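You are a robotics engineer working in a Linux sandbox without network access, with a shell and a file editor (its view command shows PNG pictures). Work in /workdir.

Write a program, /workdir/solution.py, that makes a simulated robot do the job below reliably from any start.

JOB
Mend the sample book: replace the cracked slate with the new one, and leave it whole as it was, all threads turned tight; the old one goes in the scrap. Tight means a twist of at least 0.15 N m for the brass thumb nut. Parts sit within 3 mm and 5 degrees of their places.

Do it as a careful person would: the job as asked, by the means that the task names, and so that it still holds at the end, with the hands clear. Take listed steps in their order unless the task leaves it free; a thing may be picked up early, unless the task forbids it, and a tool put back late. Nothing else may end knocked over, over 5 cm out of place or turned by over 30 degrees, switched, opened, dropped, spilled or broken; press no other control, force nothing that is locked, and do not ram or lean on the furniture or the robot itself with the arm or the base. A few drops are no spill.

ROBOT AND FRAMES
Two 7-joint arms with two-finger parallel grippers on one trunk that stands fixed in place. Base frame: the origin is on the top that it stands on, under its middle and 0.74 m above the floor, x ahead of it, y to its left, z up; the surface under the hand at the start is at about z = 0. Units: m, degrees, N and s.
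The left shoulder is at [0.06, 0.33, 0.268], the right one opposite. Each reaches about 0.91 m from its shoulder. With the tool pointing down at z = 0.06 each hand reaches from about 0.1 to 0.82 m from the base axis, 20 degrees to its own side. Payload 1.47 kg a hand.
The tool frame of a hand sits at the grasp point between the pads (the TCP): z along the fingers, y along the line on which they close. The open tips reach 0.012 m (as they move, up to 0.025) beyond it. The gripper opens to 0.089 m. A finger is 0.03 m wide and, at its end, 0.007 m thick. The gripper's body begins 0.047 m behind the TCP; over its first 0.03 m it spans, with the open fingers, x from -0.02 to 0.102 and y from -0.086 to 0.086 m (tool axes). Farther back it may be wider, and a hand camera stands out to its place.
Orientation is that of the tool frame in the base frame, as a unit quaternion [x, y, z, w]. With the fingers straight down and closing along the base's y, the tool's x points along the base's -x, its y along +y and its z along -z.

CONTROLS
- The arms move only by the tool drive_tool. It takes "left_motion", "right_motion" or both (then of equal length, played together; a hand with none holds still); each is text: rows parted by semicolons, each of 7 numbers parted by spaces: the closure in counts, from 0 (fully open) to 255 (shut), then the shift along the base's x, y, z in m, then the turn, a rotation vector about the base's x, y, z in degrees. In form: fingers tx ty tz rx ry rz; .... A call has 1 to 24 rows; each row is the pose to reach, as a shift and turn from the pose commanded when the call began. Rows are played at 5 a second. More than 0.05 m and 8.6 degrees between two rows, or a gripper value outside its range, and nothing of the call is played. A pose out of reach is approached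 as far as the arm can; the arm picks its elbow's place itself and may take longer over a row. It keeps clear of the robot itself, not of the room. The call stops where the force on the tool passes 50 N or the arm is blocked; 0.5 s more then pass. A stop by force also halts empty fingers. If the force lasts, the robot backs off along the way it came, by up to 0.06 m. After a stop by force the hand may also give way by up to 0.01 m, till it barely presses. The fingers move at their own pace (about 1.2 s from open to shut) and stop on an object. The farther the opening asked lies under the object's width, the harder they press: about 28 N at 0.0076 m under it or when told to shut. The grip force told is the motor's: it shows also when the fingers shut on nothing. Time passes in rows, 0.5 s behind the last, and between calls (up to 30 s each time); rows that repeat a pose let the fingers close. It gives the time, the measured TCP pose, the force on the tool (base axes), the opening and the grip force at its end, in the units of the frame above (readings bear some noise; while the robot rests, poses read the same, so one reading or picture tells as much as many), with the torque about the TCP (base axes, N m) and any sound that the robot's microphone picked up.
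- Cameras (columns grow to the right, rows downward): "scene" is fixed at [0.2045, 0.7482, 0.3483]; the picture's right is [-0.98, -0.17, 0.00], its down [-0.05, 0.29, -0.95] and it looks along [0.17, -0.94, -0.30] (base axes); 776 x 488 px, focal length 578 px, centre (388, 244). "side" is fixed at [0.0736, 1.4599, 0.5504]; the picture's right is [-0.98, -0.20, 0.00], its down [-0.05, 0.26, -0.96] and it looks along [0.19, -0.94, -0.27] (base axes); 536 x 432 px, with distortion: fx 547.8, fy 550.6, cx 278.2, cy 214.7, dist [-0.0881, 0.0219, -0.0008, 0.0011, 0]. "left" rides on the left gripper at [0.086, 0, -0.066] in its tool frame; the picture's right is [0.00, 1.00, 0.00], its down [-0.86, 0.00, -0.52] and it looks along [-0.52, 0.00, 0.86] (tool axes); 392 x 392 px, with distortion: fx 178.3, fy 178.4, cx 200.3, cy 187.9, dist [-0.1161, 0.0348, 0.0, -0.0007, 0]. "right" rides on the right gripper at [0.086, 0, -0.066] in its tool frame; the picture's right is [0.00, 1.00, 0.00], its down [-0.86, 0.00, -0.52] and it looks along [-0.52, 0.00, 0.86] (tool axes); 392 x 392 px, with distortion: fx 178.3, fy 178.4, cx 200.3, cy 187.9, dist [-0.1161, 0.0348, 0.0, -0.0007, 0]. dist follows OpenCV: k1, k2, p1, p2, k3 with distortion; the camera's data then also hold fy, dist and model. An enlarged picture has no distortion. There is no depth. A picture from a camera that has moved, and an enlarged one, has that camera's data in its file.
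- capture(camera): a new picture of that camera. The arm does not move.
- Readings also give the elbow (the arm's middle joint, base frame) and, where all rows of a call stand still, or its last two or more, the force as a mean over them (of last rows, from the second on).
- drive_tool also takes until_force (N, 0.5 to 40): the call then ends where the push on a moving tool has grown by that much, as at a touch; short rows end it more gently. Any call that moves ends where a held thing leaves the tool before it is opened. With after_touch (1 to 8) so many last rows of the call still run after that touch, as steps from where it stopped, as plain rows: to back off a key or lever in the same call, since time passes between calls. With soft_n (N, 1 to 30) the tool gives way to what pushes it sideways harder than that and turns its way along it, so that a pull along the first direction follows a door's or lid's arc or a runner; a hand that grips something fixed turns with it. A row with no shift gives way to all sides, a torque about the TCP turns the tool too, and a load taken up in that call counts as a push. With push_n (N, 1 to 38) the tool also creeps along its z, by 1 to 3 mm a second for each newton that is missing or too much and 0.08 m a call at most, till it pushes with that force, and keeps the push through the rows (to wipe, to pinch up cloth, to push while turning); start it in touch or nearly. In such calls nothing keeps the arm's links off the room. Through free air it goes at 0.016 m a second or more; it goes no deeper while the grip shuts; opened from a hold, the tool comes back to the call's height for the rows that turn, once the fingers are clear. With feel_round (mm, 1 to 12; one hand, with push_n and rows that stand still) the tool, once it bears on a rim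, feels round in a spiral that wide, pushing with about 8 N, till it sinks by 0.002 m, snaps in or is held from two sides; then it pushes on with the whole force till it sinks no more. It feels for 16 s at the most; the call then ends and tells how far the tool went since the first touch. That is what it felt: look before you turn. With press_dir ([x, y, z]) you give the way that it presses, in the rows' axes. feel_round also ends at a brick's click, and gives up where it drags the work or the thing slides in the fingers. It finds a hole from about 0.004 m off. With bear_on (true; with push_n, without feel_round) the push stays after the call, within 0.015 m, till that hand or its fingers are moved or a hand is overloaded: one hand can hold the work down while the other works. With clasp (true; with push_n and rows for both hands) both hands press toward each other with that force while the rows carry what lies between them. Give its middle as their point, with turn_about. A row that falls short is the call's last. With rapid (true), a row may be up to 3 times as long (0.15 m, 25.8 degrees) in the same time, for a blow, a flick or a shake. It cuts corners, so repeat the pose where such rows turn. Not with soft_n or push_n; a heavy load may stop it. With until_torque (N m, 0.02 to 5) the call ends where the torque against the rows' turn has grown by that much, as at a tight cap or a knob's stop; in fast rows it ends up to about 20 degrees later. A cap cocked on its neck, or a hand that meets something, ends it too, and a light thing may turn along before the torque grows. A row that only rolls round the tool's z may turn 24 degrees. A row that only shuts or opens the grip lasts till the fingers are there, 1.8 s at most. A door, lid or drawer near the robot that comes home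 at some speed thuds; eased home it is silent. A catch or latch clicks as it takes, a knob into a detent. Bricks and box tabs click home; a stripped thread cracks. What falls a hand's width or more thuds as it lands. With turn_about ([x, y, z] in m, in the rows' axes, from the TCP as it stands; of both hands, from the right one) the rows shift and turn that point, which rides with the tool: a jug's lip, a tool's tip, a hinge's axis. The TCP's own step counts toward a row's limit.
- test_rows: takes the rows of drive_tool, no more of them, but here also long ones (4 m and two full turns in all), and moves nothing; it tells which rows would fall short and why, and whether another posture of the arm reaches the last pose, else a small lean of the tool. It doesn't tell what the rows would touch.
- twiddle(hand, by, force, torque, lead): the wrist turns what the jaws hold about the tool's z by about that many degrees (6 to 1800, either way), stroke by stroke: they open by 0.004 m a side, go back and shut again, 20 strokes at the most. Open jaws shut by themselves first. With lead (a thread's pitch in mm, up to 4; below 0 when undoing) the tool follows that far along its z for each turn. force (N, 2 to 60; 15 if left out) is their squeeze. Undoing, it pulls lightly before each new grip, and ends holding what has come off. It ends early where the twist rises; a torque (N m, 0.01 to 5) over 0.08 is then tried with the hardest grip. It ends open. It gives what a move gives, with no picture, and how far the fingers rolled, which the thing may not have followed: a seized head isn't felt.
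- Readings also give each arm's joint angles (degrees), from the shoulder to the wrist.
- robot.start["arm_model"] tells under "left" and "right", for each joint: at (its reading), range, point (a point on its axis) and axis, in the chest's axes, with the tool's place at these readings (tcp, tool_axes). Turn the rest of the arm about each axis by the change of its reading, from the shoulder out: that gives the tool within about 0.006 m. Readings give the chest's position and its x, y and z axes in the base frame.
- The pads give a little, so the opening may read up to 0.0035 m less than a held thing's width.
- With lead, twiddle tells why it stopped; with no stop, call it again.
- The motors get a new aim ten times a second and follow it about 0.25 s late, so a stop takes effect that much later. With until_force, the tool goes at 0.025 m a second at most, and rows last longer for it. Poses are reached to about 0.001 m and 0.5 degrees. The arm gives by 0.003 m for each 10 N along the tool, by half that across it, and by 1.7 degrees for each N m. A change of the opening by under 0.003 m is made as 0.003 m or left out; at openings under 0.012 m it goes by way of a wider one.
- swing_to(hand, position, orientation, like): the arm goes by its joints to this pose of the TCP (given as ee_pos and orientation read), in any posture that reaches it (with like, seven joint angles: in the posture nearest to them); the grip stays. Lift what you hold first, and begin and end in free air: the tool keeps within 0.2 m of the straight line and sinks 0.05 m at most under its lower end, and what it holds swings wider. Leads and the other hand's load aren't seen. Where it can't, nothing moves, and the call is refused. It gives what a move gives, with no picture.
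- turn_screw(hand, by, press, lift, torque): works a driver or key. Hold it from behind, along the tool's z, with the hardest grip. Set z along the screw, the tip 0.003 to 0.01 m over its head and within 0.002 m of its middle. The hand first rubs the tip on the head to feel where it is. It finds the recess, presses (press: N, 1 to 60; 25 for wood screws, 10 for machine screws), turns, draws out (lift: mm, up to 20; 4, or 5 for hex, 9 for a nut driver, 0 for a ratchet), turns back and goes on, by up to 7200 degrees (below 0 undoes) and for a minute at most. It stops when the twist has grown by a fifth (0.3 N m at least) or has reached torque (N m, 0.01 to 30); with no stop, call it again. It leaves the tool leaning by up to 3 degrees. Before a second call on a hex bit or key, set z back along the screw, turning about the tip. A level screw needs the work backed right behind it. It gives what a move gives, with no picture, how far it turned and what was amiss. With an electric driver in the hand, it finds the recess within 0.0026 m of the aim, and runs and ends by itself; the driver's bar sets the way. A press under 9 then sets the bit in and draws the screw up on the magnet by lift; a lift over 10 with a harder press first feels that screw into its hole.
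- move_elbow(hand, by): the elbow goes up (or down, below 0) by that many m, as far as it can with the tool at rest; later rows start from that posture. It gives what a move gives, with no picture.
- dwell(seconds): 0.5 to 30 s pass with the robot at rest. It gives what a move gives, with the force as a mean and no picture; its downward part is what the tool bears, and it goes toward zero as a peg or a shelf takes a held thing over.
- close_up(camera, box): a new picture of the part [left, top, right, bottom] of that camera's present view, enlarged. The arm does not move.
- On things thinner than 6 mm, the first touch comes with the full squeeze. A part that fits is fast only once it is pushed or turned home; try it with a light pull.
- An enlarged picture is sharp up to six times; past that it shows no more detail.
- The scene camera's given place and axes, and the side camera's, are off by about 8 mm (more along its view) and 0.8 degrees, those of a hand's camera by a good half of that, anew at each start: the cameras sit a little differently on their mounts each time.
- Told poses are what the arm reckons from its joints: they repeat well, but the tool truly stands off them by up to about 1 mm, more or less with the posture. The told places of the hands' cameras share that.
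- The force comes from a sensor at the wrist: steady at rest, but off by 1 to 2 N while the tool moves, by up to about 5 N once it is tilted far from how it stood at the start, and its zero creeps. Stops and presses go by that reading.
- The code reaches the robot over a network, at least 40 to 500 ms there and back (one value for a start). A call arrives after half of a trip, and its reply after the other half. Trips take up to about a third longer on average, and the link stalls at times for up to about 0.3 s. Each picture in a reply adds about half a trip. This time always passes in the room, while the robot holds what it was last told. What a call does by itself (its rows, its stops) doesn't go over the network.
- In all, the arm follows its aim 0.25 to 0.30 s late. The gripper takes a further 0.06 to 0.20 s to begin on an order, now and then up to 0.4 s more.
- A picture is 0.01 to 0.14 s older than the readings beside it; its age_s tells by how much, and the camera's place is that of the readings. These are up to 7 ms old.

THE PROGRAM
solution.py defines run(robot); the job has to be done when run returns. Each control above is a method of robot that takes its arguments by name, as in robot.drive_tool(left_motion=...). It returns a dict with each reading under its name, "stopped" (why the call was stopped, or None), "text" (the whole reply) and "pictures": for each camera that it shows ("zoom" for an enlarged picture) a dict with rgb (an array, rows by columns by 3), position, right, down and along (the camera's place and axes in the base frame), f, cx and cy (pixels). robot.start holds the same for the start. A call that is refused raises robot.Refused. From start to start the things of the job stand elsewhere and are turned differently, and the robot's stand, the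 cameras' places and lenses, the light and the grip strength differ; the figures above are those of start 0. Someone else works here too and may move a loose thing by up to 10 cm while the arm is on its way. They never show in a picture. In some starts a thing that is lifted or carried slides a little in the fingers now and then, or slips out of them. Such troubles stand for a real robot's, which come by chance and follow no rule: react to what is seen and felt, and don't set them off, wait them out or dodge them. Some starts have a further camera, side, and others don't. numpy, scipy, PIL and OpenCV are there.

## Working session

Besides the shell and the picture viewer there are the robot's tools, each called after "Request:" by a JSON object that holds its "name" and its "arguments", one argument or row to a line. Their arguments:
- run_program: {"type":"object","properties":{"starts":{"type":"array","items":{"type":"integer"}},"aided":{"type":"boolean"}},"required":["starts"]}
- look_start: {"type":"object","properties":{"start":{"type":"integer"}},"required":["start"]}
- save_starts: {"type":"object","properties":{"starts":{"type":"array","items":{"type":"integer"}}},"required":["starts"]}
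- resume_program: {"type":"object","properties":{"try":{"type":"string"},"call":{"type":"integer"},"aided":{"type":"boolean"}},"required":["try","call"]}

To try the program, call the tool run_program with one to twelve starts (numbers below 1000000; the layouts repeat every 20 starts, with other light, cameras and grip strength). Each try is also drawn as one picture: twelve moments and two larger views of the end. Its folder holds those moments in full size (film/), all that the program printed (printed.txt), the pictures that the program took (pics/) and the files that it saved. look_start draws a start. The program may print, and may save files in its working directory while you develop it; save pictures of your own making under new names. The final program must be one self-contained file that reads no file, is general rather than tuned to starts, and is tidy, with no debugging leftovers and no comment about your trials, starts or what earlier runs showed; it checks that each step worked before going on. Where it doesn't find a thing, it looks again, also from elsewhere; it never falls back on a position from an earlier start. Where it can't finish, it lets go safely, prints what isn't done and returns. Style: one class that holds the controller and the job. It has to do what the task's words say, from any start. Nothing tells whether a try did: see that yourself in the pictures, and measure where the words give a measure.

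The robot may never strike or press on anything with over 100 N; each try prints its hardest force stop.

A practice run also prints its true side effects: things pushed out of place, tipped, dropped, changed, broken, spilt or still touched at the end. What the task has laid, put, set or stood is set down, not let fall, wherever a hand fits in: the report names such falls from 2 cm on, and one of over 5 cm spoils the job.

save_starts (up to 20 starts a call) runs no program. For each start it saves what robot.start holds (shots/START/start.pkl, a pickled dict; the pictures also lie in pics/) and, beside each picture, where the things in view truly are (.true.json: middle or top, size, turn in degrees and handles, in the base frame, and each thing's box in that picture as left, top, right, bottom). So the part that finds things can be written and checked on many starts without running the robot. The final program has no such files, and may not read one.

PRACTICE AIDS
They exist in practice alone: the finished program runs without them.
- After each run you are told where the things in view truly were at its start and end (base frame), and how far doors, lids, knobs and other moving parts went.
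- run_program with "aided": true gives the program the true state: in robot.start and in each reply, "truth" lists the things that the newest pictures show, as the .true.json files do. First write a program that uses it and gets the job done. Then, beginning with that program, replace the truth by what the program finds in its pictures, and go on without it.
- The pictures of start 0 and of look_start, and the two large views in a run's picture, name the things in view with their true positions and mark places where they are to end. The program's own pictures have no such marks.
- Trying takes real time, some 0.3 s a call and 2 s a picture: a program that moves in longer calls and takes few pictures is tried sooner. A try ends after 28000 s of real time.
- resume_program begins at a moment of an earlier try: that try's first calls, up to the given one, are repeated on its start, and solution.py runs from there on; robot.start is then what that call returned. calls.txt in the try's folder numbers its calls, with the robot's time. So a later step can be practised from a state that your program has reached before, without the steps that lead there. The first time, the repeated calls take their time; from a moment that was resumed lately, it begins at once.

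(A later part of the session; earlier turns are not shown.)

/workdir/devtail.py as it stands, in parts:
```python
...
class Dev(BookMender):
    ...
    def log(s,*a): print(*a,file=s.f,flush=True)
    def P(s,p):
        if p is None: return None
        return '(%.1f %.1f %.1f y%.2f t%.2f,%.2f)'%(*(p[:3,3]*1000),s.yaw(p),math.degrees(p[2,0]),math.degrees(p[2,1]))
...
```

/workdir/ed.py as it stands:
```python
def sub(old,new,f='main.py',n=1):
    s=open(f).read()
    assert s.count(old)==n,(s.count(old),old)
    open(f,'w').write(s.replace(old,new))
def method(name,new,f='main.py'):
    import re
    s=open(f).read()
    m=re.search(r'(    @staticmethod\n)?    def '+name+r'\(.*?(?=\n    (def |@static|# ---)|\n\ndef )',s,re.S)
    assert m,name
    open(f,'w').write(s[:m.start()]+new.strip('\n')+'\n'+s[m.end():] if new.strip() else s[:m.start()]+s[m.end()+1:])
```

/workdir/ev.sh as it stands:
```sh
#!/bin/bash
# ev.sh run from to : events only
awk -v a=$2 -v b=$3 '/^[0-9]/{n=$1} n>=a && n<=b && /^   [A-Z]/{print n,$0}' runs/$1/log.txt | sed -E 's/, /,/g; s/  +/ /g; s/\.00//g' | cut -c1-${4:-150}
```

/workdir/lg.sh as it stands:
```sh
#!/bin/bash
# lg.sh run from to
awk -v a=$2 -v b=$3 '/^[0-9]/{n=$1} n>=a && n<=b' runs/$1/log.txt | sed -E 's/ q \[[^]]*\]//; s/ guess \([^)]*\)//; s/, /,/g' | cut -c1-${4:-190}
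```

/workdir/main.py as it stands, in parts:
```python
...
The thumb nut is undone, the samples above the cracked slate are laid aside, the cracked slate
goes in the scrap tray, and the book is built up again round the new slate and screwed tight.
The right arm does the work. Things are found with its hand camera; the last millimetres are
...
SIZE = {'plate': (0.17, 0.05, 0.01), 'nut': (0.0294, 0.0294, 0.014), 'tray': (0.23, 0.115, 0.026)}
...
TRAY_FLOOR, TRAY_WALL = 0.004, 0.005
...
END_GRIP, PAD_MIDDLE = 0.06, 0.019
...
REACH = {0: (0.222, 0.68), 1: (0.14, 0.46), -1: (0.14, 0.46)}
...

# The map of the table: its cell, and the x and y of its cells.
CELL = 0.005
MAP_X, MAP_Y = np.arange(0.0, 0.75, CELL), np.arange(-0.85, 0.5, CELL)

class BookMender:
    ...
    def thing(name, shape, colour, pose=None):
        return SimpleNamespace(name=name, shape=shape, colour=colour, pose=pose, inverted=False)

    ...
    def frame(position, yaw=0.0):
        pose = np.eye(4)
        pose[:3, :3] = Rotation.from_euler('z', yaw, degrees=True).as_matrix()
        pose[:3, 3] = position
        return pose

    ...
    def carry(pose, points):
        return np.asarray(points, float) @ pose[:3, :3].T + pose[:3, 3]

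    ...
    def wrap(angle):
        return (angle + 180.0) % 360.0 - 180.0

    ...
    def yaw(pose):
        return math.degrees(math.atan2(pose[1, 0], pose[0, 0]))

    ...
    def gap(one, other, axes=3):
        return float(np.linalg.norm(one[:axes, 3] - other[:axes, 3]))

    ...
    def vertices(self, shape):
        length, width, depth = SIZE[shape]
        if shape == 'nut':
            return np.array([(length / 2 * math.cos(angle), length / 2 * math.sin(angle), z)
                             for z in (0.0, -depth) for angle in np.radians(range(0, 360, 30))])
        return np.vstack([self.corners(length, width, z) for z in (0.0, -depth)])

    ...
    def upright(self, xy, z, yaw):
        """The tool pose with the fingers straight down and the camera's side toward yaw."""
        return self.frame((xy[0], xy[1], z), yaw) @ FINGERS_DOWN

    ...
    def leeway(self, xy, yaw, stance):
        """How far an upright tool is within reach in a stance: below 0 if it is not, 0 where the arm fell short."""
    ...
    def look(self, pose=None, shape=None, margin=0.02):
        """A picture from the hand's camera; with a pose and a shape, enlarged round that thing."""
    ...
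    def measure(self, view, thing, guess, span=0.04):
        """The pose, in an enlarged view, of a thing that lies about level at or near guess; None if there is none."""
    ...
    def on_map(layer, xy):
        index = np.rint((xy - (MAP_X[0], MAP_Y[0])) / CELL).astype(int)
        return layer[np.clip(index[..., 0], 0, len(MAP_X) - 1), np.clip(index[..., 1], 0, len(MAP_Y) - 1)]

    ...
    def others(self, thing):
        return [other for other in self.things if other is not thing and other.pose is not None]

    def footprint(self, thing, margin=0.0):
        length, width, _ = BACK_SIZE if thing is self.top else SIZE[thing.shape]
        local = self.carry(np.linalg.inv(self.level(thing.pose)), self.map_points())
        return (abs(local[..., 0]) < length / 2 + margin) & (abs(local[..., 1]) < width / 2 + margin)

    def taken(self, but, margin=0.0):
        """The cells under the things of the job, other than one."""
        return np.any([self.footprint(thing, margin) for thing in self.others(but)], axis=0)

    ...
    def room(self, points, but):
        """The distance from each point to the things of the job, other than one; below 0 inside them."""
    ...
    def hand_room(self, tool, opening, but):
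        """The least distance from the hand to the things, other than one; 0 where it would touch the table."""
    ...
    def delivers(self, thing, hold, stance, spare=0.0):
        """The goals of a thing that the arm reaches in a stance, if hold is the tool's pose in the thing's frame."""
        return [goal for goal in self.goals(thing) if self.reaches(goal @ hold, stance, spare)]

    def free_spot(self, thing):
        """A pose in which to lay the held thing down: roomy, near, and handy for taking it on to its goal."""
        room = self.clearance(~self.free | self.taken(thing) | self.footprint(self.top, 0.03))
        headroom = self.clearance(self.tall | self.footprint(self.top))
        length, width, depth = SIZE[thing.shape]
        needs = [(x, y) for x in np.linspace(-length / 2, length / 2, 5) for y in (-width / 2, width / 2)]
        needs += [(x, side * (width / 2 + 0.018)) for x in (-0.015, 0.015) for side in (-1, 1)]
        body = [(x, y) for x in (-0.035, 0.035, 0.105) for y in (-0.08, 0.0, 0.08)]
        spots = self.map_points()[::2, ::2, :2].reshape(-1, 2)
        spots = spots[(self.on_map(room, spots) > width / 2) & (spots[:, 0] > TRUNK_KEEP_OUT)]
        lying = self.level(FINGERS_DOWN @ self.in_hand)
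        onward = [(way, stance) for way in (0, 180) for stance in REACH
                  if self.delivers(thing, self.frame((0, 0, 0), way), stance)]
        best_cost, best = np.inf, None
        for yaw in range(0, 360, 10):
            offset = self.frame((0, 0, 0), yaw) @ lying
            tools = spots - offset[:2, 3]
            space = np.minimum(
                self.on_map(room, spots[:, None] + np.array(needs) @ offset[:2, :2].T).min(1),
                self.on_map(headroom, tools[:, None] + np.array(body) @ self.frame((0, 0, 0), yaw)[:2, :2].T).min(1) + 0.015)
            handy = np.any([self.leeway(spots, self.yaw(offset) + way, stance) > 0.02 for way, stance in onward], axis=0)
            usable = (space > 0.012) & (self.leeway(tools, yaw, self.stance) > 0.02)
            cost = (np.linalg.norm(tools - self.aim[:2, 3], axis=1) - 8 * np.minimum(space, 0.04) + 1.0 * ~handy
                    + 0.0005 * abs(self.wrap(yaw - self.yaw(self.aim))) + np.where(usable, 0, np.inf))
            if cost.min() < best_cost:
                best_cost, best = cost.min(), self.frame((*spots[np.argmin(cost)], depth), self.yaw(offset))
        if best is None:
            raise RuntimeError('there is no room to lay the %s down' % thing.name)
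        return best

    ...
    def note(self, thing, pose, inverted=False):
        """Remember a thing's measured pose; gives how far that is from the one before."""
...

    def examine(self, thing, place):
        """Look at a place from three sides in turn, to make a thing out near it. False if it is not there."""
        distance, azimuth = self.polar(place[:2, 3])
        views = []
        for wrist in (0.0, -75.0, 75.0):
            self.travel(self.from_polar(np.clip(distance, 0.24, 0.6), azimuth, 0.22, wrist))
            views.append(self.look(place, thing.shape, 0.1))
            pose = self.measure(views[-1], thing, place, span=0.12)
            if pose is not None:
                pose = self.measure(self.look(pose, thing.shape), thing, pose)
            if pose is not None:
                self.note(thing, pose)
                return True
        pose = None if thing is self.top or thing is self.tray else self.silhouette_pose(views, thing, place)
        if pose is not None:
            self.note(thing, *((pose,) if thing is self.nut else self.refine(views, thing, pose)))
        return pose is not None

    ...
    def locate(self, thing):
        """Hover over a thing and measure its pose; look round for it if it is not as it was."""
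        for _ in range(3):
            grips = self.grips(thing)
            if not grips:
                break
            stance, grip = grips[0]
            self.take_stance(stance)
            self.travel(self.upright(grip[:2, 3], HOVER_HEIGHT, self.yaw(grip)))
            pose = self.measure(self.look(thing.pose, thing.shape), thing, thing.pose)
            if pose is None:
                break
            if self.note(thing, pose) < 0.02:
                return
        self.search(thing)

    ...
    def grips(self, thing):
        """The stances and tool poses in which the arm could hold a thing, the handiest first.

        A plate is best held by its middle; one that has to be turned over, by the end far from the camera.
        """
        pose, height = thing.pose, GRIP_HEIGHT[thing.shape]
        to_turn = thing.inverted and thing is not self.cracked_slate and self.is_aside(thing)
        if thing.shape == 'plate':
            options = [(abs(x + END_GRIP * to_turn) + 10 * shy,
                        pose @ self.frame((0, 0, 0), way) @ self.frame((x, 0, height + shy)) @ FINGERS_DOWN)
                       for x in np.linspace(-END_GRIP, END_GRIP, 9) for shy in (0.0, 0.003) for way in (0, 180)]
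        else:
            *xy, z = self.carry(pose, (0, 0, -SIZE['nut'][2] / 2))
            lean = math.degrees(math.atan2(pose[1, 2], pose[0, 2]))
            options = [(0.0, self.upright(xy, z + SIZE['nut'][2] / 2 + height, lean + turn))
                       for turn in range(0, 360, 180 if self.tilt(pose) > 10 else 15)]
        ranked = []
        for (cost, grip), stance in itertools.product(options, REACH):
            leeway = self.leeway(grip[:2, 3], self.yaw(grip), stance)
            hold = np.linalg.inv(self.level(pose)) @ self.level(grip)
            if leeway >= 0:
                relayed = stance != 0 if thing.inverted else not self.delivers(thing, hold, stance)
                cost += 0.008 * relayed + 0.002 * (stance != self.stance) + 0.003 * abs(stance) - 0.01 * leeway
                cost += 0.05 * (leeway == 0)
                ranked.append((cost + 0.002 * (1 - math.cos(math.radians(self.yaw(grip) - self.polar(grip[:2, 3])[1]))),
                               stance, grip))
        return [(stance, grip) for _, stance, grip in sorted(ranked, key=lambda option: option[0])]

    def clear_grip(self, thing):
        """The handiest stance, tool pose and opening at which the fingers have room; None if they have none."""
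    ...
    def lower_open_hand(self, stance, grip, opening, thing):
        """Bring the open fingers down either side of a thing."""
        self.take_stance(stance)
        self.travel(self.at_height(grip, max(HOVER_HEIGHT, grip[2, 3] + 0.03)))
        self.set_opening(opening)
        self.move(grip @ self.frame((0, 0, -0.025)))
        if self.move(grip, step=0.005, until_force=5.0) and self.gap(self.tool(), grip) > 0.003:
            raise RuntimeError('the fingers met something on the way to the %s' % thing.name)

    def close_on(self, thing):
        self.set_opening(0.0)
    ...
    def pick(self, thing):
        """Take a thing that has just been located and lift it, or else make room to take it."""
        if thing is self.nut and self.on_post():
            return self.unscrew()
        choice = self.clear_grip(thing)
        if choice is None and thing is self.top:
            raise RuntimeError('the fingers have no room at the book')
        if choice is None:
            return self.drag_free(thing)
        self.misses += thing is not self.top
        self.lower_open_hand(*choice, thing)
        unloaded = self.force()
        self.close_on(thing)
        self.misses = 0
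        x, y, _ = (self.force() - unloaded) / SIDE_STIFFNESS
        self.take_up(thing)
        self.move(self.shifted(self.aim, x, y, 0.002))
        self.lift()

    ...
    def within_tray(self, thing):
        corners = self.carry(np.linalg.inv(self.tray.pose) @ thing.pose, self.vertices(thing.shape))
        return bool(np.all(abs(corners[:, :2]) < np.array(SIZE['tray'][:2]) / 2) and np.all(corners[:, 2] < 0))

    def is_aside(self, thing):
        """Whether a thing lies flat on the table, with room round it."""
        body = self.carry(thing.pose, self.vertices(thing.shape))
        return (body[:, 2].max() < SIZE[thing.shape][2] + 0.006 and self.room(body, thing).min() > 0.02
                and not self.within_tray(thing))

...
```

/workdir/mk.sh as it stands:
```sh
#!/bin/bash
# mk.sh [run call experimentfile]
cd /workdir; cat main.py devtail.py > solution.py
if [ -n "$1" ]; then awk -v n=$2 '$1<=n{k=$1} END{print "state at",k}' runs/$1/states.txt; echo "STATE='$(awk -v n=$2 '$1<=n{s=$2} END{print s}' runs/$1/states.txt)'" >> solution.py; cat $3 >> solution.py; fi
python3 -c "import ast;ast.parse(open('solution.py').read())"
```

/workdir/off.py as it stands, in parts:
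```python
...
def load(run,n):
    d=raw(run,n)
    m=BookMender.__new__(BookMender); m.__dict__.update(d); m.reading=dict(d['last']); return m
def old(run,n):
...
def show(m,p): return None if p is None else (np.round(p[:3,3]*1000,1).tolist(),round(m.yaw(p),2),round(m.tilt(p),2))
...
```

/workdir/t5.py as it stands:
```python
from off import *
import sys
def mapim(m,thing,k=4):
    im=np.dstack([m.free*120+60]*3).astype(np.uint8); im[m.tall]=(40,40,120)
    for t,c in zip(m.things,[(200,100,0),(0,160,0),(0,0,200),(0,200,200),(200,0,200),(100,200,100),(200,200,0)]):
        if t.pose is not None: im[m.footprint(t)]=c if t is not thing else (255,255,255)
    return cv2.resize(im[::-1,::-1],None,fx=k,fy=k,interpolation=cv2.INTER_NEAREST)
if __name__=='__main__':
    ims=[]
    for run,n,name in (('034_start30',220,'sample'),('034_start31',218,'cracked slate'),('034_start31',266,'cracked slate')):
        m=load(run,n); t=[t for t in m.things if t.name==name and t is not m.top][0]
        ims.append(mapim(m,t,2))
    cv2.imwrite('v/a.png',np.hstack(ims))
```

```bash
cd /workdir && ./ev.sh 034_start33 320 505 130 | grep -v -E "SILH|REFINED|RECOV" | sed -E 's/cracked slate/cs/; s/new slate/ns/' | head -50; python3 - <<'E'
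import re
for l in open('/workdir/runs/034_start33/log.txt'):
    m=re.match(r'(\d+) \S+ (\S+) \((\S+) (\S+) (\S+) y(\S+) .*F (\[[^\]]*\])',l)
    if m and float(m.group(3))>425 and float(m.group(5))<200 and float(m.group(4))>-300: print(m.groups())
E
```

```text
321 NOTE sample (357.6 -187.1 36.0 y-77.63 t-0,0) moved 0.2 truth [0.552,-0.147,05] -44.0 180
324 DROP ns post [-38. -32.]
337 NOTE ns (301.8 -213.2 19.7 y-77.85 t-0.10,20.64) moved 18.6 truth [0.303,-0.212,0.014] -78.0 22
337 GRIP ns None
337 DRAG ns (301.8 -213.2 19.7 y-77.85 t-0.10,20.64)
347 NOTE ns (280.1 -234.0 10.0 y-75.94 t-0,0) moved 14.9 truth [0.28,-0.234,05] -76.0 0
347 GRIP ns (0,'(-15.0 0.0 14.5 y180 t0,0)',0.057)
354 NOTE ns (278.5 -234.9 10.0 y-75.61 t-0,0) moved 1.8 truth [0.278,-0.234,05] -76.0 0
354 GRIP ns (0,'(-0.0 0.0 14.5 y180 t0,0)',0.057)
363 NOTE sample (358.5 -186.9 36.0 y-77.92 t-0,0) moved 0.9 truth [0.552,-0.147,05] -44.0 180
365 FEED (358.9 -187.8 60.2 y102 t0,0) 0.018
382 FED (357.9 -187.2 60.2 y102.37 t0,0) True 17 calls
388 NOTE ns (358.2 -187.0 45.8 y-77.64 t-0,0) moved 0.7 truth [0.358,-0.186,0.041] -78.0 0
398 NOTE sample (551.1 -146.6 10.0 y-44.51 t-0,0) moved 109.8 truth [0.552,-0.147,05] -44.0 180
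398 GRIP sample (0,'(-60.0 0.0 14.5 y0 t0,0)',0.066)
412 NOTE sample (551.2 -147.3 10.0 y-44.39 t-0,0) moved 0.7 truth [0.552,-0.147,05] -44.0 180
412 GRIP sample (0,'(-60.0 0.0 14.5 y0 t0,0)',0.066)
426 NOTE sample (551.5 -147.3 10.0 y-44.33 t-0,0) moved 0.2 truth [0.552,-0.147,05] -44.0 180
426 GRIP sample (0,'(-60.0 0.0 14.5 y-0 t0,0)',0.066)
440 NOTE sample (551.3 -147.3 10.0 y-44.36 t-0,0) moved 0.1 truth [0.552,-0.147,05] -44.0 180
440 GRIP sample (0,'(-60.0 0.0 14.5 y0 t0,0)',0.066)
454 NOTE sample (551.5 -147.3 10.0 y-44.32 t-0,0) moved 0.1 truth [0.552,-0.147,05] -44.0 180
454 GRIP sample (0,'(-60.0 0.0 14.5 y-0 t0,0)',0.066)
468 NOTE sample (551.4 -147.3 10.0 y-44.38 t-0,0) moved 0.1 truth [0.552,-0.147,05] -44.0 180
468 GRIP sample (0,'(-60.0 0.0 14.5 y-0 t0,0)',0.066)
476 TURNING (375.2 -385.6 0.0 y-50 t0,0)
488 NOTE sample (431.0 -453.4 10.0 y130.29 t0,0) moved 3.6 truth [0.431,-0.453,05] 130.0 0
488 GRIP sample (0,'(0.0 0.0 14.5 y180 t0,0)',0.066)
498 NOTE ns (358.0 -186.2 46.0 y-77.61 t-0,0) moved 0.9 truth [0.358,-0.186,0.041] -78.0 0
501 DROP sample post [ 35. -44.]
('253', 'drag_free<drag_free', '458.7', '-179.7', '43.8', '-78.30', '[-3.9, -2.4, 8.4]')
('254', 'rise<drag_free', '458.6', '-179.6', '137.5', '-78.55', '[0.2, -0.1, 0.2]')
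('255', 'set_opening<drag_free', '458.8', '-179.6', '137.3', '-78.55', '[-0.1, -0.2, -0.1]')
('256', 'travel<locate', '458.8', '-179.2', '137.6', '73.74', '[-0.2, -0.1, 0.2]')
('257', 'travel<locate', '458.8', '-179.2', '137.6', '101.03', '[0.0, -0.2, -0.1]')
('259', 'set_opening<search', '458.8', '-179.2', '137.6', '101.03', '[-0.0, -0.2, -0.1]')
('270', 'travel<drag_free', '473.5', '-178.9', '145.5', '-59.43', '[-0.1, -0.1, 0.2]')
('271', 'travel<drag_free', '474.5', '-178.2', '137.3', '-76.19', '[-0.1, -0.1, 0.1]')
('272', 'set_opening<drag_free', '474.6', '-178.2', '137.3', '-76.10', '[-0.2, -0.1, 0.1]')
('273', 'drag_free<drag_free', '474.5', '-178.6', '67.6', '-76.10', '[-0.2, 0.0, 0.0]')
('274', 'drag_free<drag_free', '475.0', '-178.3', '47.4', '-76.10', '[-1.0, -0.6, 1.4]')
('275', 'drag_free<drag_free', '477.3', '-177.6', '44.4', '-76.10', '[0.6, 0.0, 4.8]')
('276', 'drag_free<drag_free', '519.0', '-166.5', '44.2', '-76.03', '[-3.8, -1.0, 8.8]')
('277', 'rise<drag_free', '518.2', '-166.4', '137.2', '-76.03', '[-0.4, -0.1, 0.1]')
('278', 'set_opening<drag_free', '518.4', '-166.7', '136.7', '-76.03', '[0.0, -0.2, -0.0]')
('279', 'travel<locate', '500.2', '-172.0', '136.5', '76.60', '[-0.1, -0.1, 0.1]')
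('280', 'travel<locate', '496.1', '-172.9', '137.0', '104.06', '[0.0, -0.2, -0.1]')
('282', 'set_opening<search', '496.2', '-172.8', '137.0', '104.06', '[-0.0, -0.1, -0.0]')
('291', 'travel<drag_free', '509.3', '-171.4', '136.0', '-57.80', '[-0.2, -0.3, 0.2]')
('292', 'travel<drag_free', '509.3', '-171.1', '136.3', '-57.74', '[-0.2, -0.3, 0.2]')
('293', 'set_opening<drag_free', '509.3', '-171.1', '136.2', '-57.74', '[-0.2, -0.3, 0.2]')
('294', 'drag_free<drag_free', '509.5', '-171.8', '66.6', '-57.74', '[-0.2, -0.5, 0.0]')
('295', 'drag_free<drag_free', '509.9', '-171.1', '47.5', '-57.74', '[-0.4, -0.6, 1.9]')
('296', 'drag_free<drag_free', '511.5', '-170.0', '44.4', '-57.74', '[0.7, 0.0, 4.9]')
('297', 'drag_free<drag_free', '552.4', '-159.6', '44.4', '-57.64', '[-3.1, -0.6, 6.0]')
('298', 'rise<drag_free', '552.5', '-159.4', '137.6', '-57.64', '[0.0, -0.1, -0.1]')
('299', 'set_opening<drag_free', '552.5', '-159.3', '137.5', '-57.64', '[-0.1, -0.3, -0.1]')
('300', 'travel<locate', '535.2', '-171.3', '137.5', '-57.64', '[-0.1, -0.1, 0.0]')
('302', 'set_opening<search', '535.1', '-171.1', '137.2', '-57.64', '[-0.1, -0.1, 0.0]')
('313', 'travel<lower_open_hand', '526.5', '-179.7', '137.2', '-45.96', '[-0.3, 0.1, 0.8]')
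('314', 'set_opening<lower_open_hand', '526.6', '-179.7', '137.2', '-45.96', '[-0.3, 0.0, 0.7]')
('315', 'lower_open_hand<pick', '522.3', '-184.3', '53.1', '-45.94', '[-0.2, 0.0, 0.6]')
('316', 'lower_open_hand<pick', '527.1', '-180.1', '29.7', '-45.96', '[-0.4, 0.2, 1.6]')
('317', 'set_opening<close_on', '527.0', '-180.0', '30.4', '-46.11', '[-1.5, -1.4, 2.9]')
('318', 'pick<step', '526.6', '-180.1', '30.4', '-46.06', '[-0.2, 0.0, -1.7]')
('319', 'lift<lift', '526.8', '-179.4', '117.3', '-46.08', '[-0.2, -0.1, -1.8]')
('389', 'travel<locate', '461.4', '-248.8', '139.9', '101.45', '[-0.1, 0.0, 0.0]')
('391', 'set_opening<search', '461.4', '-248.7', '139.9', '101.45', '[-0.2, -0.0, 0.0]')
('399', 'travel<lower_open_hand', '508.7', '-104.6', '140.1', '-44.67', '[-0.3, -0.2, -0.2]')
('400', 'set_opening<lower_open_hand', '508.6', '-104.6', '140.1', '-44.56', '[-0.2, -0.2, -0.2]')
('401', 'lower_open_hand<pick', '509.0', '-104.6', '50.6', '-44.67', '[-0.9, -0.9, 2.5]')
('402', 'lower_open_hand<pick', '508.2', '-104.8', '48.8', '-44.67', '[0.1, 0.2, -0.1]')
('403', 'rise<recover', '508.2', '-104.2', '140.3', '-44.67', '[-0.2, -0.2, -0.1]')
('405', 'set_opening<search', '508.3', '-104.2', '139.9', '-44.67', '[-0.1, -0.1, -0.2]')
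('413', 'travel<lower_open_hand', '508.3', '-104.9', '140.2', '-44.31', '[-0.1, -0.2, 0.2]')
('414', 'set_opening<lower_open_hand', '508.2', '-104.9', '140.2', '-44.31', '[-0.2, -0.1, 0.2]')
('415', 'lower_open_hand<pick', '508.7', '-105.1', '49.4', '-44.31', '[-0.2, -0.2, 0.3]')
('416', 'lower_open_hand<pick', '509.2', '-105.0', '43.7', '-44.31', '[-0.1, 0.0, 0.0]')
('417', 'rise<recover', '508.0', '-105.3', '139.8', '-44.31', '[-0.1, -0.1, 0.0]')
('419', 'set_opening<search', '508.3', '-105.2', '139.7', '-44.31', '[-0.2, -0.1, 0.1]')
('427', 'travel<lower_open_hand', '507.6', '-105.5', '140.0', '-44.31', '[-0.1, -0.2, 0.2]')
('428', 'set_opening<lower_open_hand', '507.7', '-105.5', '140.1', '-44.31', '[-0.1, -0.2, 0.2]')
('429', 'lower_open_hand<pick', '507.7', '-105.0', '49.7', '-44.31', '[-0.1, -0.2, 0.2]')
('430', 'lower_open_hand<pick', '507.7', '-105.5', '40.3', '-44.31', '[-0.2, -0.2, 0.1]')
('431', 'rise<recover', '507.6', '-105.4', '141.1', '-44.31', '[0.0, -0.1, 0.5]')
('433', 'set_opening<search', '507.6', '-105.6', '140.3', '-44.31', '[-0.2, -0.2, 0.0]')
('441', 'travel<lower_open_hand', '508.6', '-104.9', '140.4', '-44.41', '[0.0, -0.4, 0.2]')
('442', 'set_opening<lower_open_hand', '508.6', '-104.9', '140.4', '-44.31', '[-0.1, -0.4, 0.2]')
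('443', 'lower_open_hand<pick', '508.7', '-105.6', '49.8', '-44.31', '[-0.3, -0.3, 0.4]')
('444', 'lower_open_hand<pick', '509.4', '-105.8', '37.1', '-44.31', '[-0.2, -0.2, 0.0]')
('445', 'rise<recover', '508.3', '-105.2', '140.8', '-44.31', '[0.4, -0.5, 0.5]')
('447', 'set_opening<search', '508.7', '-105.3', '140.0', '-44.31', '[-0.1, -0.3, 0.1]')
('455', 'travel<lower_open_hand', '507.6', '-104.7', '140.2', '-44.41', '[-0.3, -0.3, 0.0]')
('456', 'set_opening<lower_open_hand', '507.5', '-104.6', '140.3', '-44.30', '[-0.3, -0.4, 0.0]')
('457', 'lower_open_hand<pick', '507.8', '-105.4', '49.1', '-44.30', '[-0.3, -0.3, 0.1]')
('458', 'lower_open_hand<pick', '507.7', '-105.0', '28.1', '-44.30', '[-0.2, -0.1, 0.2]')
('459', 'rise<recover', '507.4', '-104.7', '140.4', '-44.30', '[-0.4, 0.0, 0.2]')
('461', 'set_opening<search', '507.6', '-104.7', '140.1', '-44.30', '[-0.2, -0.1, 0.1]')
('469', 'travel<lower_open_hand', '508.2', '-104.9', '140.6', '-44.52', '[-0.2, -0.4, 0.3]')
('470', 'set_opening<lower_open_hand', '508.3', '-104.9', '140.6', '-44.52', '[-0.2, -0.3, 0.2]')
('471', 'lower_open_hand<pick', '508.9', '-105.3', '50.1', '-44.56', '[0.2, 0.1, 0.2]')
('472', 'lower_open_hand<pick', '508.4', '-105.4', '25.6', '-44.56', '[-1.1, -1.6, 2.6]')
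('473', 'set_opening<close_on', '508.5', '-105.6', '24.4', '-44.56', '[-0.4, -0.4, 0.4]')
('474', 'pick<step', '508.7', '-104.6', '26.5', '-44.56', '[-0.1, 0.0, -0.8]')
('475', 'lift<lift', '508.5', '-104.7', '37.0', '-44.56', '[0.0, -0.2, -0.6]')
('476', 'rise<lift', '507.5', '-105.0', '114.9', '-44.56', '[-0.2, -0.1, -0.6]')
('477', 'rise<travel', '507.9', '-105.2', '139.5', '-44.56', '[0.0, -0.4, -0.7]')
('515', 'travel<lower_open_hand', '469.9', '-269.0', '140.0', '101.12', '[-0.4, -0.1, -0.1]')
('516', 'set_opening<lower_open_hand', '469.9', '-269.0', '139.9', '101.12', '[-0.4, -0.1, -0.1]')
('517', 'lower_open_hand<pick', '469.7', '-268.9', '49.2', '101.03', '[-0.5, -0.3, 0.0]')
('518', 'lower_open_hand<pick', '469.9', '-268.8', '24.7', '101.03', '[-0.4, -0.3, 0.1]')
('519', 'set_opening<close_on', '469.9', '-268.8', '24.8', '101.03', '[-0.4, -0.3, 0.3]')
('520', 'pick<step', '469.5', '-268.9', '26.9', '101.03', '[-0.4, -0.4, -0.6]')
('521', 'lift<lift', '469.8', '-268.9', '36.8', '101.03', '[-0.2, -0.3, -0.7]')
('522', 'rise<lift', '469.3', '-269.3', '114.8', '101.03', '[-0.2, 0.0, -0.6]')
('523', 'rise<travel', '469.8', '-269.4', '140.0', '101.03', '[-0.1, -0.5, -0.2]')
('561', 'travel<drag_free', '445.4', '-208.7', '140.0', '106.51', '[0.0, -0.1, 0.0]')
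('562', 'set_opening<drag_free', '445.2', '-208.7', '139.7', '106.51', '[-0.2, -0.1, -0.0]')
('563', 'drag_free<drag_free', '445.1', '-208.3', '57.0', '106.51', '[-0.1, 0.0, 0.0]')
('564', 'drag_free<drag_free', '445.7', '-209.1', '34.5', '106.51', '[-0.3, -0.5, 0.9]')
('565', 'drag_free<drag_free', '446.9', '-208.5', '34.4', '106.51', '[-1.7, -1.4, 7.5]')
('566', 'drag_free<drag_free', '484.5', '-229.6', '34.3', '106.58', '[-2.5, 0.9, 7.3]')
('567', 'rise<drag_free', '483.9', '-232.0', '136.7', '106.51', '[-0.5, 0.0, -0.3]')
('568', 'set_opening<drag_free', '484.0', '-231.7', '136.9', '106.51', '[-0.3, -0.1, -0.0]')
('569', 'travel<locate', '468.9', '-184.2', '136.8', '-46.16', '[-0.1, -0.3, -0.2]')
('570', 'travel<locate', '465.9', '-175.5', '136.9', '-73.33', '[-0.1, -0.2, 0.1]')
('572', 'set_opening<search', '465.9', '-175.4', '136.8', '-73.17', '[-0.1, -0.2, 0.1]')
('580', 'travel<lower_open_hand', '467.7', '-177.1', '141.1', '-65.76', '[0.0, -0.2, 0.0]')
('581', 'travel<lower_open_hand', '467.1', '-174.5', '137.5', '-73.33', '[-0.1, -0.1, 0.2]')
('582', 'set_opening<lower_open_hand', '467.2', '-174.5', '137.5', '-73.33', '[-0.1, -0.1, 0.2]')
('583', 'lower_open_hand<pick', '467.2', '-174.1', '46.3', '-73.17', '[-0.2, -0.2, 0.1]')
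('584', 'lower_open_hand<pick', '466.8', '-174.2', '21.9', '-73.33', '[-0.1, -0.1, 0.0]')
('585', 'set_opening<close_on', '467.0', '-174.0', '22.9', '-73.33', '[-1.1, -0.6, 2.5]')
('586', 'pick<step', '466.9', '-174.3', '23.4', '-73.33', '[0.1, 0.0, -0.4]')
('587', 'lift<lift', '466.8', '-174.5', '33.6', '-73.33', '[-0.2, -0.4, -0.6]')
('588', 'rise<lift', '466.5', '-174.1', '109.9', '-73.33', '[0.1, -0.2, -0.7]')
('589', 'rise<travel', '466.6', '-175.0', '137.1', '-73.33', '[-0.2, -0.2, -0.6]')
('687', 'travel<locate', '539.0', '-290.9', '139.7', '-70.05', '[-0.2, -0.1, -0.1]')
```

```bash
cd /workdir && cat > t6.py <<'E'
from off import *
m=load('034_start32',811); t=m.new_slate
print([(s,show(m,p)) for s,p in m.awkward], m.misses)
m=load('034_start32',799); t=m.new_slate
print(show(m,t.pose),[(s,show(m,p)) for s,p in m.awkward])
for s,g in m.grips(t)[:6]: print(s,show(m,np.linalg.inv(t.pose)@g),round(float(m.leeway(g[:2,3],m.yaw(g),s)),3),round(m.hand_room(g,0.066,t),4))
E
python3 t6.py; ./lg.sh 034_start32 800 813 140 | grep -v fit
```

```text
[(0, ([176.7, -118.0, 56.7], 130.16, 18.85)), (1, ([180.1, -241.7, 140.0], 119.98, 0.0))] 1
([150.1, -189.7, 10.0], -60.02, 0.0) [(0, ([176.7, -118.0, 56.7], 130.16, 18.85)), (1, ([180.1, -241.7, 140.0], 119.98, 0.0))]
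1 ([15.0, 0.0, 14.5], 180.0, 0.0) 0.021 0.0561
1 ([60.0, -0.0, 14.5], 180.0, 0.0) 0.0 0.0631
1 ([0.0, -0.0, 14.5], 180.0, 0.0) 0.027 0.0537
1 ([45.0, 0.0, 14.5], 180.0, 0.0) 0.0 0.0608
1 ([-15.0, 0.0, 14.5], 180.0, 0.0) 0.027 0.0514
1 ([15.0, 0.0, 17.5], 180.0, 0.0) 0.021 0.0561
800 PIC examine<search
   SILHOUETTE new slate (150.4 -190.0 9.2 y-59.94 t-0.15,11.61) 12 truth [0.151,-0.19,0.005] -60.0 180
   REFINED (150.3 -189.6 6.3 y-59.96 t0.18,-0.05) 0 inverted True
   NOTE new slate (150.3 -189.6 10.0 y-59.96 t-0.00,0.00) moved 0.2 truth [0.151,-0.19,0.005] -60.0 180
   GRIP new slate (1,'(15.0 0.0 14.5 y180.00 t0.00,0.00)',0.066)
801 1875s travel<take_stance (336.2 -417.7 324.5 y-13.67 t-0.34,0.04) F [-0.1,-0.2,-0.1] M [0.01,-0.03,-0.01] w88.4 
802 1877s travel<take_stance (341.7 -432.8 329.1 y-19.92 t-0.34,0.06) F [-0.1,-0.2,0.1] M [0.02,-0.05,-0.02] w88.4 
803 1882s swing<take_stance (247.6 -398.5 329.6 y29.66 t0.11,0.03) F [0.3,-0.2,-0.1] M [0.02,0.02,-0.02] w88.4 
804 1886s travel<lower_open_hand (157.7 -202.5 140.8 y120.51 t-0.14,0.21) F [0.2,-0.5,0.1] M [0.06,0.01,-0.01] w88.4 
805 1888s set_opening<lower_open_hand (157.7 -202.6 140.8 y120.51 t-0.14,0.21) F [0.1,-0.5,-0.1] M [0.07,0.0,-0.01] w66.4 
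806 1889s lower_open_hand<pick (158.2 -202.6 49.5 y120.41 t0.04,-0.16) F [-0.1,-0.3,0.1] M [0.03,-0.02,0.0] w66.4 
807 1891s lower_open_hand<pick (158.0 -202.8 24.7 y120.41 t0.00,0.00) F [0.1,-0.4,0.3] M [0.05,-0.01,-0.01] w66.4 
808 1893s set_opening<close_on (158.1 -202.1 24.7 y120.67 t0.06,0.10) F [0.0,-0.6,1.4] M [-0.44,-0.68,-0.04] w50.0 
809 1894s pick<step (157.9 -203.1 26.5 y120.41 t-0.10,0.06) F [0.1,-0.1,-0.2] M [-0.01,-0.03,-0.01] w50.0 
810 1895s lift<lift (158.3 -202.6 36.5 y120.41 t-0.10,0.06) F [-0.1,-0.3,-2.5] M [0.0,-0.05,-0.01] w50.0 
811 1896s rise<lift (157.4 -202.7 115.0 y120.41 t0.00,0.00) F [-0.4,-0.6,-2.6] M [0.06,-0.09,-0.02] w50.0 
   SPOT new slate (150.0 -190.0 10.0 y-50.62 t-0.00,0.00)
812 1898s travel<carry_over (159.6 -200.8 115.5 y130.31 t-0.10,0.05) F [-0.1,-0.5,-2.2] M [0.04,-0.06,-0.01] w50.0 
813 PIC inspect_load<inspect_load
   in hand False (14.7 0.4 -14.7 y179.38 t0.06,-0.10)
```

```bash
cd /workdir && cat > e.py <<'E'
from ed import *
sub('''    def examine(self, thing, place):''','''    def confirm(self, thing, guess):
        """A thing's pose near guess, from a close view; None if it is not seen or one view cannot settle it.

        A plate that leans can look like a level one afloat, so that is believed only on the book's post.
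        """
        pose = self.measure(self.look(guess, thing.shape), thing, guess)
        if pose is None or thing.shape != 'plate' or thing is self.top:
            return pose
        afloat = pose[2, 3] > TRAY_FLOOR + SIZE['plate'][2] + 0.003
        return None if afloat and self.gap(pose, self.top.pose, axes=2) > 0.01 else pose

    def review_neighbours(self, thing):
        """Measure anew, from where the hand is, the things next to one: they may have been pushed."""
        for other in self.others(thing):
            if self.gap(other.pose, thing.pose, axes=2) < 0.15:
                pose = self.confirm(other, other.pose)
                if pose is not None:
                    self.note(other, pose)

    def examine(self, thing, place):''')
sub('''                pose = self.measure(self.look(pose, thing.shape), thing, pose)
''','''                pose = self.confirm(thing, pose)
''')
sub('''            pose = self.measure(self.look(thing.pose, thing.shape), thing, thing.pose)
            if pose is None:
                break
            if self.note''','''            pose = self.confirm(thing, thing.pose)
            if pose is None:
                break
            if self.note''')
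sub('''        choice = self.clear_grip(thing)
        if choice is None and''','''        if self.misses or self.clear_grip(thing) is None:
            self.review_neighbours(thing)
        choice = self.clear_grip(thing)
        if choice is None and''')
sub('''> 0.003:
            raise RuntimeError('the fingers met''','''> 0.003:
            if self.misses > 1:
                self.awkward.append((stance, grip))
            raise RuntimeError('the fingers met''')
sub('''                cost += 0.05 * (leeway == 0)
''','''                cost += 0.05 * (leeway == 0) + 0.02 * self.on_map(self.tall, self.carry(grip, (0.1, 0, 0))[:2])
''')
sub("self.taken(thing) | self.footprint(self.top, 0.03))","self.taken(thing) | self.footprint(self.top, BOOK_BERTH))")
sub('''        onward = [(way, stance) for way in (0, 180) for stance in REACH
                  if self.delivers(thing, self.frame((0, 0, 0), way), stance)]
''','''        onward = [(way, stance) for way in (0, 180) for stance in REACH
                  if (stance == 0 if thing.inverted else self.delivers(thing, self.frame((0, 0, 0), way), stance))]
''')
sub('''            handy = np.any([self.leeway(spots, self.yaw(offset) + way, stance) > 0.02 for way, stance in onward], axis=0)
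            usable = (space > 0.012) & (self.leeway(tools, yaw, self.stance) > 0.02)
            cost = (np.linalg.norm(tools - self.aim[:2, 3], axis=1) - 8 * np.minimum(space, 0.04) + 1.0 * ~handy
                    + 0.0005 * abs(self.wrap(yaw - self.yaw(self.aim))) + np.where(usable, 0, np.inf))
''','''            handy = np.any([self.leeway(spots, self.yaw(offset) + way, stance) > 0.02 + END_GRIP * thing.inverted
                            for way, stance in onward], axis=0)
            leeway = self.leeway(tools, yaw, self.stance)
            cost = (np.linalg.norm(tools - self.aim[:2, 3], axis=1) + 0.0005 * abs(self.wrap(yaw - self.yaw(self.aim)))
                    - 8 * np.minimum(space, 0.04) - 3 * np.minimum(leeway, 0.06) + 1.0 * ~handy)
            cost[(space <= 0.012) | (leeway <= 0.02)] = np.inf
''')
sub('''        """Whether a thing lies flat on the table, with room round it."""
        body = self.carry(thing.pose, self.vertices(thing.shape))
        return (body[:, 2].max() < SIZE[thing.shape][2] + 0.006 and self.room(body, thing).min() > 0.02
                and not self.within_tray(thing))''','''        """Whether a thing lies flat on the table, with room round it and well away from the book."""
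        body = self.carry(thing.pose, self.vertices(thing.shape))
        by_book = self.footprint(thing) & self.footprint(self.top, BOOK_BERTH - 0.005)
        return (body[:, 2].max() < SIZE[thing.shape][2] + 0.006 and self.room(body, thing).min() > 0.02
                and not by_book.any() and not self.within_tray(thing))''')
sub('''# The map of the table: its cell, and the x and y of its cells.
CELL = 0.005
''','''# The map of the table: its cell, the x and y of its cells, and the room that is kept round the book.
CELL, BOOK_BERTH = 0.005, 0.06
''')
E
python3 e.py; cat > t7.py <<'E'
from off import *
from t5 import mapim
import re
from multiprocessing import Pool
def one(run):
    L=open(f'runs/{run}/log.txt').read().split('\n'); out=[]; m0=None; laid=[]
    ns=[];n=0
    for l in L:
        if l[:1].isdigit(): n=int(l.split()[0])
        if l.startswith('   SPOT'): ns.append(n)
    poses={}
    for n in ns[:4]:
        m=load(run,n+1)
        for t in m.things+[m.top]:
            if not hasattr(t,'inverted'): t.inverted=False
        if m.held is None: continue
        for t in m.things:
            if t.name in poses and t is not m.top and t is not m.held: t.pose=poses[t.name]
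        m.aim=m.upright(m.top.pose[:2,3],0.115,m.yaw(m.aim))
        try: p=m.free_spot(m.held)
        except RuntimeError as e: out.append('FAIL'); continue
        t=m.held; poses[t.name]=t.pose=p
        out.append('%s%d%s'%(t.name[0],1e3*m.gap(p,m.top.pose,2),'' if m.is_aside(t) else '!'))
    return run,out,mapim(m,None,1)
if __name__=='__main__':
    runs=[r.split('/')[1] for r in sorted(glob.glob('runs/022_start*')+glob.glob('runs/024_start*'))]
    with Pool(2) as P: R=P.map(one,runs)
    print('; '.join(r[0].replace('_start','/')+' '+' '.join(r[1]) for r in R))
    ims=[r[2] for r in R]; ims+=[ims[0]*0]*(-len(ims)%5)
    cv2.imwrite('v/a.png',np.vstack([np.hstack(ims[i:i+5]) for i in range(0,len(ims),5)]))
E
time python3 t7.py
```

```text
multiprocessing.pool.RemoteTraceback: 
"""
Traceback (most recent call last):
  File "/workdir/t7.py", line 20, in one
    try: p=m.free_spot(m.held)
           ~~~~~~~~~~~^^^^^^^^
  File "/workdir/main.py", line 771, in free_spot
    if (stance == 0 if thing.inverted else self.delivers(thing, self.frame((0, 0, 0), way), stance))]
                                           ~~~~~~~~~~~~~^^^^^^^^^^^^^^^^^^^^^^^^^^^^^^^^^^^^^^^^^^^
  File "/workdir/main.py", line 757, in delivers
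    return [goal for goal in self.goals(thing) if self.reaches(goal @ hold, stance, spare)]
                                                  ~~~~~~~~~~~~^^^^^^^^^^^^^^^^^^^^^^^^^^^^
  File "/workdir/main.py", line 183, in reaches
    return self.leeway(tool[:2, 3], self.yaw(tool), stance) >= spare
           ~~~~~~~~~~~^^^^^^^^^^^^^^^^^^^^^^^^^^^^^^^^^^^^^
  File "/workdir/main.py", line 177, in leeway
    shunned = [np.where(np.linalg.norm(xy - pose[:2, 3], axis=-1) < 0.04, 0.0, 1.0) for then, pose in self.awkward
                                                                                                      ^^^^^^^^^^^^
AttributeError: 'BookMender' object has no attribute 'awkward'
"""

The above exception was the direct cause of the following exception:

Traceback (most recent call last):
  File "/workdir/t7.py", line 27, in <module>
    with Pool(2) as P: R=P.map(one,runs)
                         ~~~~~^^^^^^^^^^
AttributeError: 'BookMender' object has no attribute 'awkward'

real	0m5.931s
user	0m8.912s
sys	0m1.306s
```

View /workdir/v/a.png

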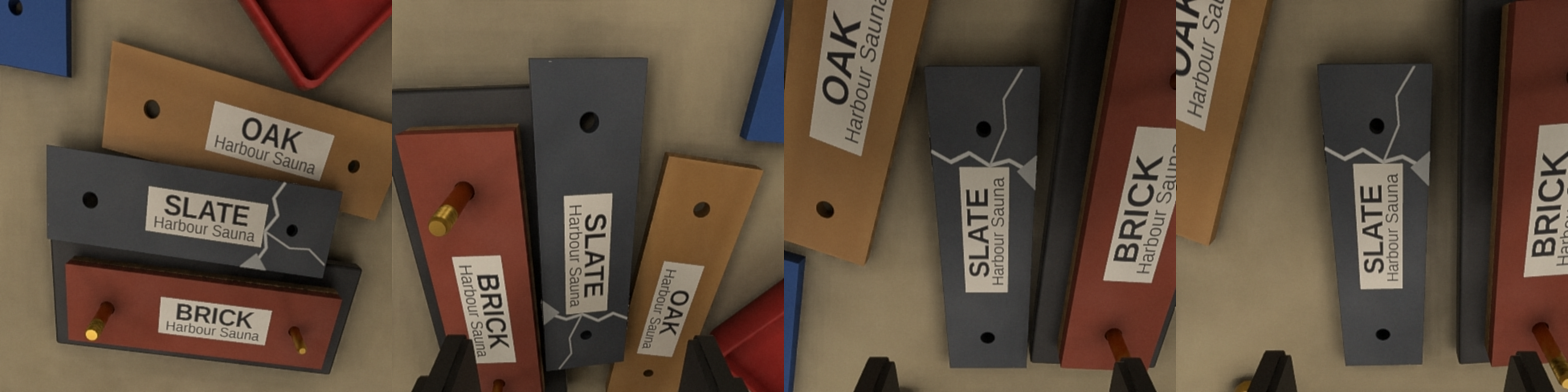

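```bash
cd /workdir && sed -i "s/^    m=BookMender.__new__(BookMender); m.__dict__.update(d);/    m=BookMender.__new__(BookMender); m.awkward=[]; m.__dict__.update(d);/" off.py && time python3 t7.py 2>&1 | tail -3
```

```text
022/0 t162 c254 s227 n282; 022/1 t231 c290 s287 n270; 022/10 t211 c277 s302; 022/12 t194 s311; 022/14 t182 c283 s219 n332; 022/15 t175 c275 s242; 022/18 t210 c272 s298 c192; 022/2 t159 c219 s317; 022/3 t181 c227 s276; 022/4 c254 s326 c212!; 022/6 t183 c276 s284; 022/9 t176 c230 s294 c340; 024/11 t209 c339 s322; 024/13 c262 s314; 024/16 t172 c250 s246; 024/17 t189 c240 s436 n286; 024/18 t210 c273 s299; 024/19 t184 c271 s290 n168; 024/5 t236 c291 s206 n298; 024/7 t188; 024/8 t183 c287 s276; 024/9 t176 c231 s295
real	0m11.810s
user	0m19.605s
sys	0m3.002s
```

View /workdir/v/a.png

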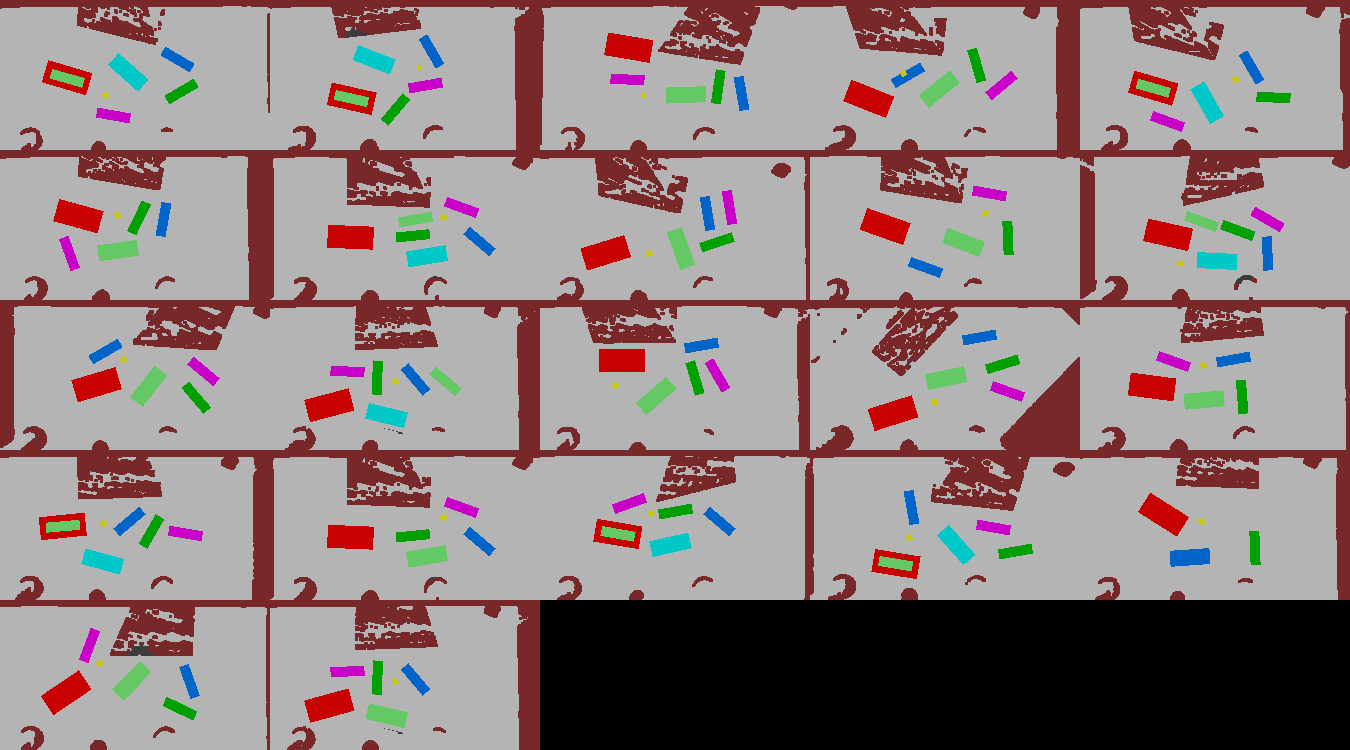

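```bash
cd /workdir && cat > e.py <<'E'
from ed import *
sub("CELL, BOOK_BERTH = 0.005, 0.06","CELL, BOOK_BERTH = 0.005, 0.04")
sub("cost[(space <= 0.012) |","cost[(space < 0.02) |")
sub("self.room(body, thing).min() > 0.02\n","self.room(body, thing).min() > 0.012\n")
sub("self.footprint(self.top, BOOK_BERTH - 0.005)","self.footprint(self.top, BOOK_BERTH + 0.005)")
E
python3 e.py; python3 t7.py 2>&1 | tail -3; cp main.py main_v6.py; ./mk.sh
```

```text
022/0 t141 c215 s257 n260; 022/1 t219 c237 s334 n252; 022/10 t191 c273 s277; 022/12 t172 s311; 022/14 t182 c283 s219 n332; 022/15 t155 c270 s222; 022/18 t171 c248 s262 c287; 022/2 t134 c219 s211; 022/3 t159 c217 s256; 022/4 c254 s326 c211; 022/6 t162 c269 s284; 022/9 t154 c209 s294 c318; 024/11 t187 c339 s255; 024/13 c234 s282; 024/16 t152 c228 s239; 024/17 t153 c260 s201 n290; 024/18 t171 c258 s274; 024/19 t161 c249 s276 n346; 024/5 t206 c270 s197 n278; 024/7 t169; 024/8 t161 c287 s268; 024/9 t154 c217 s295
```

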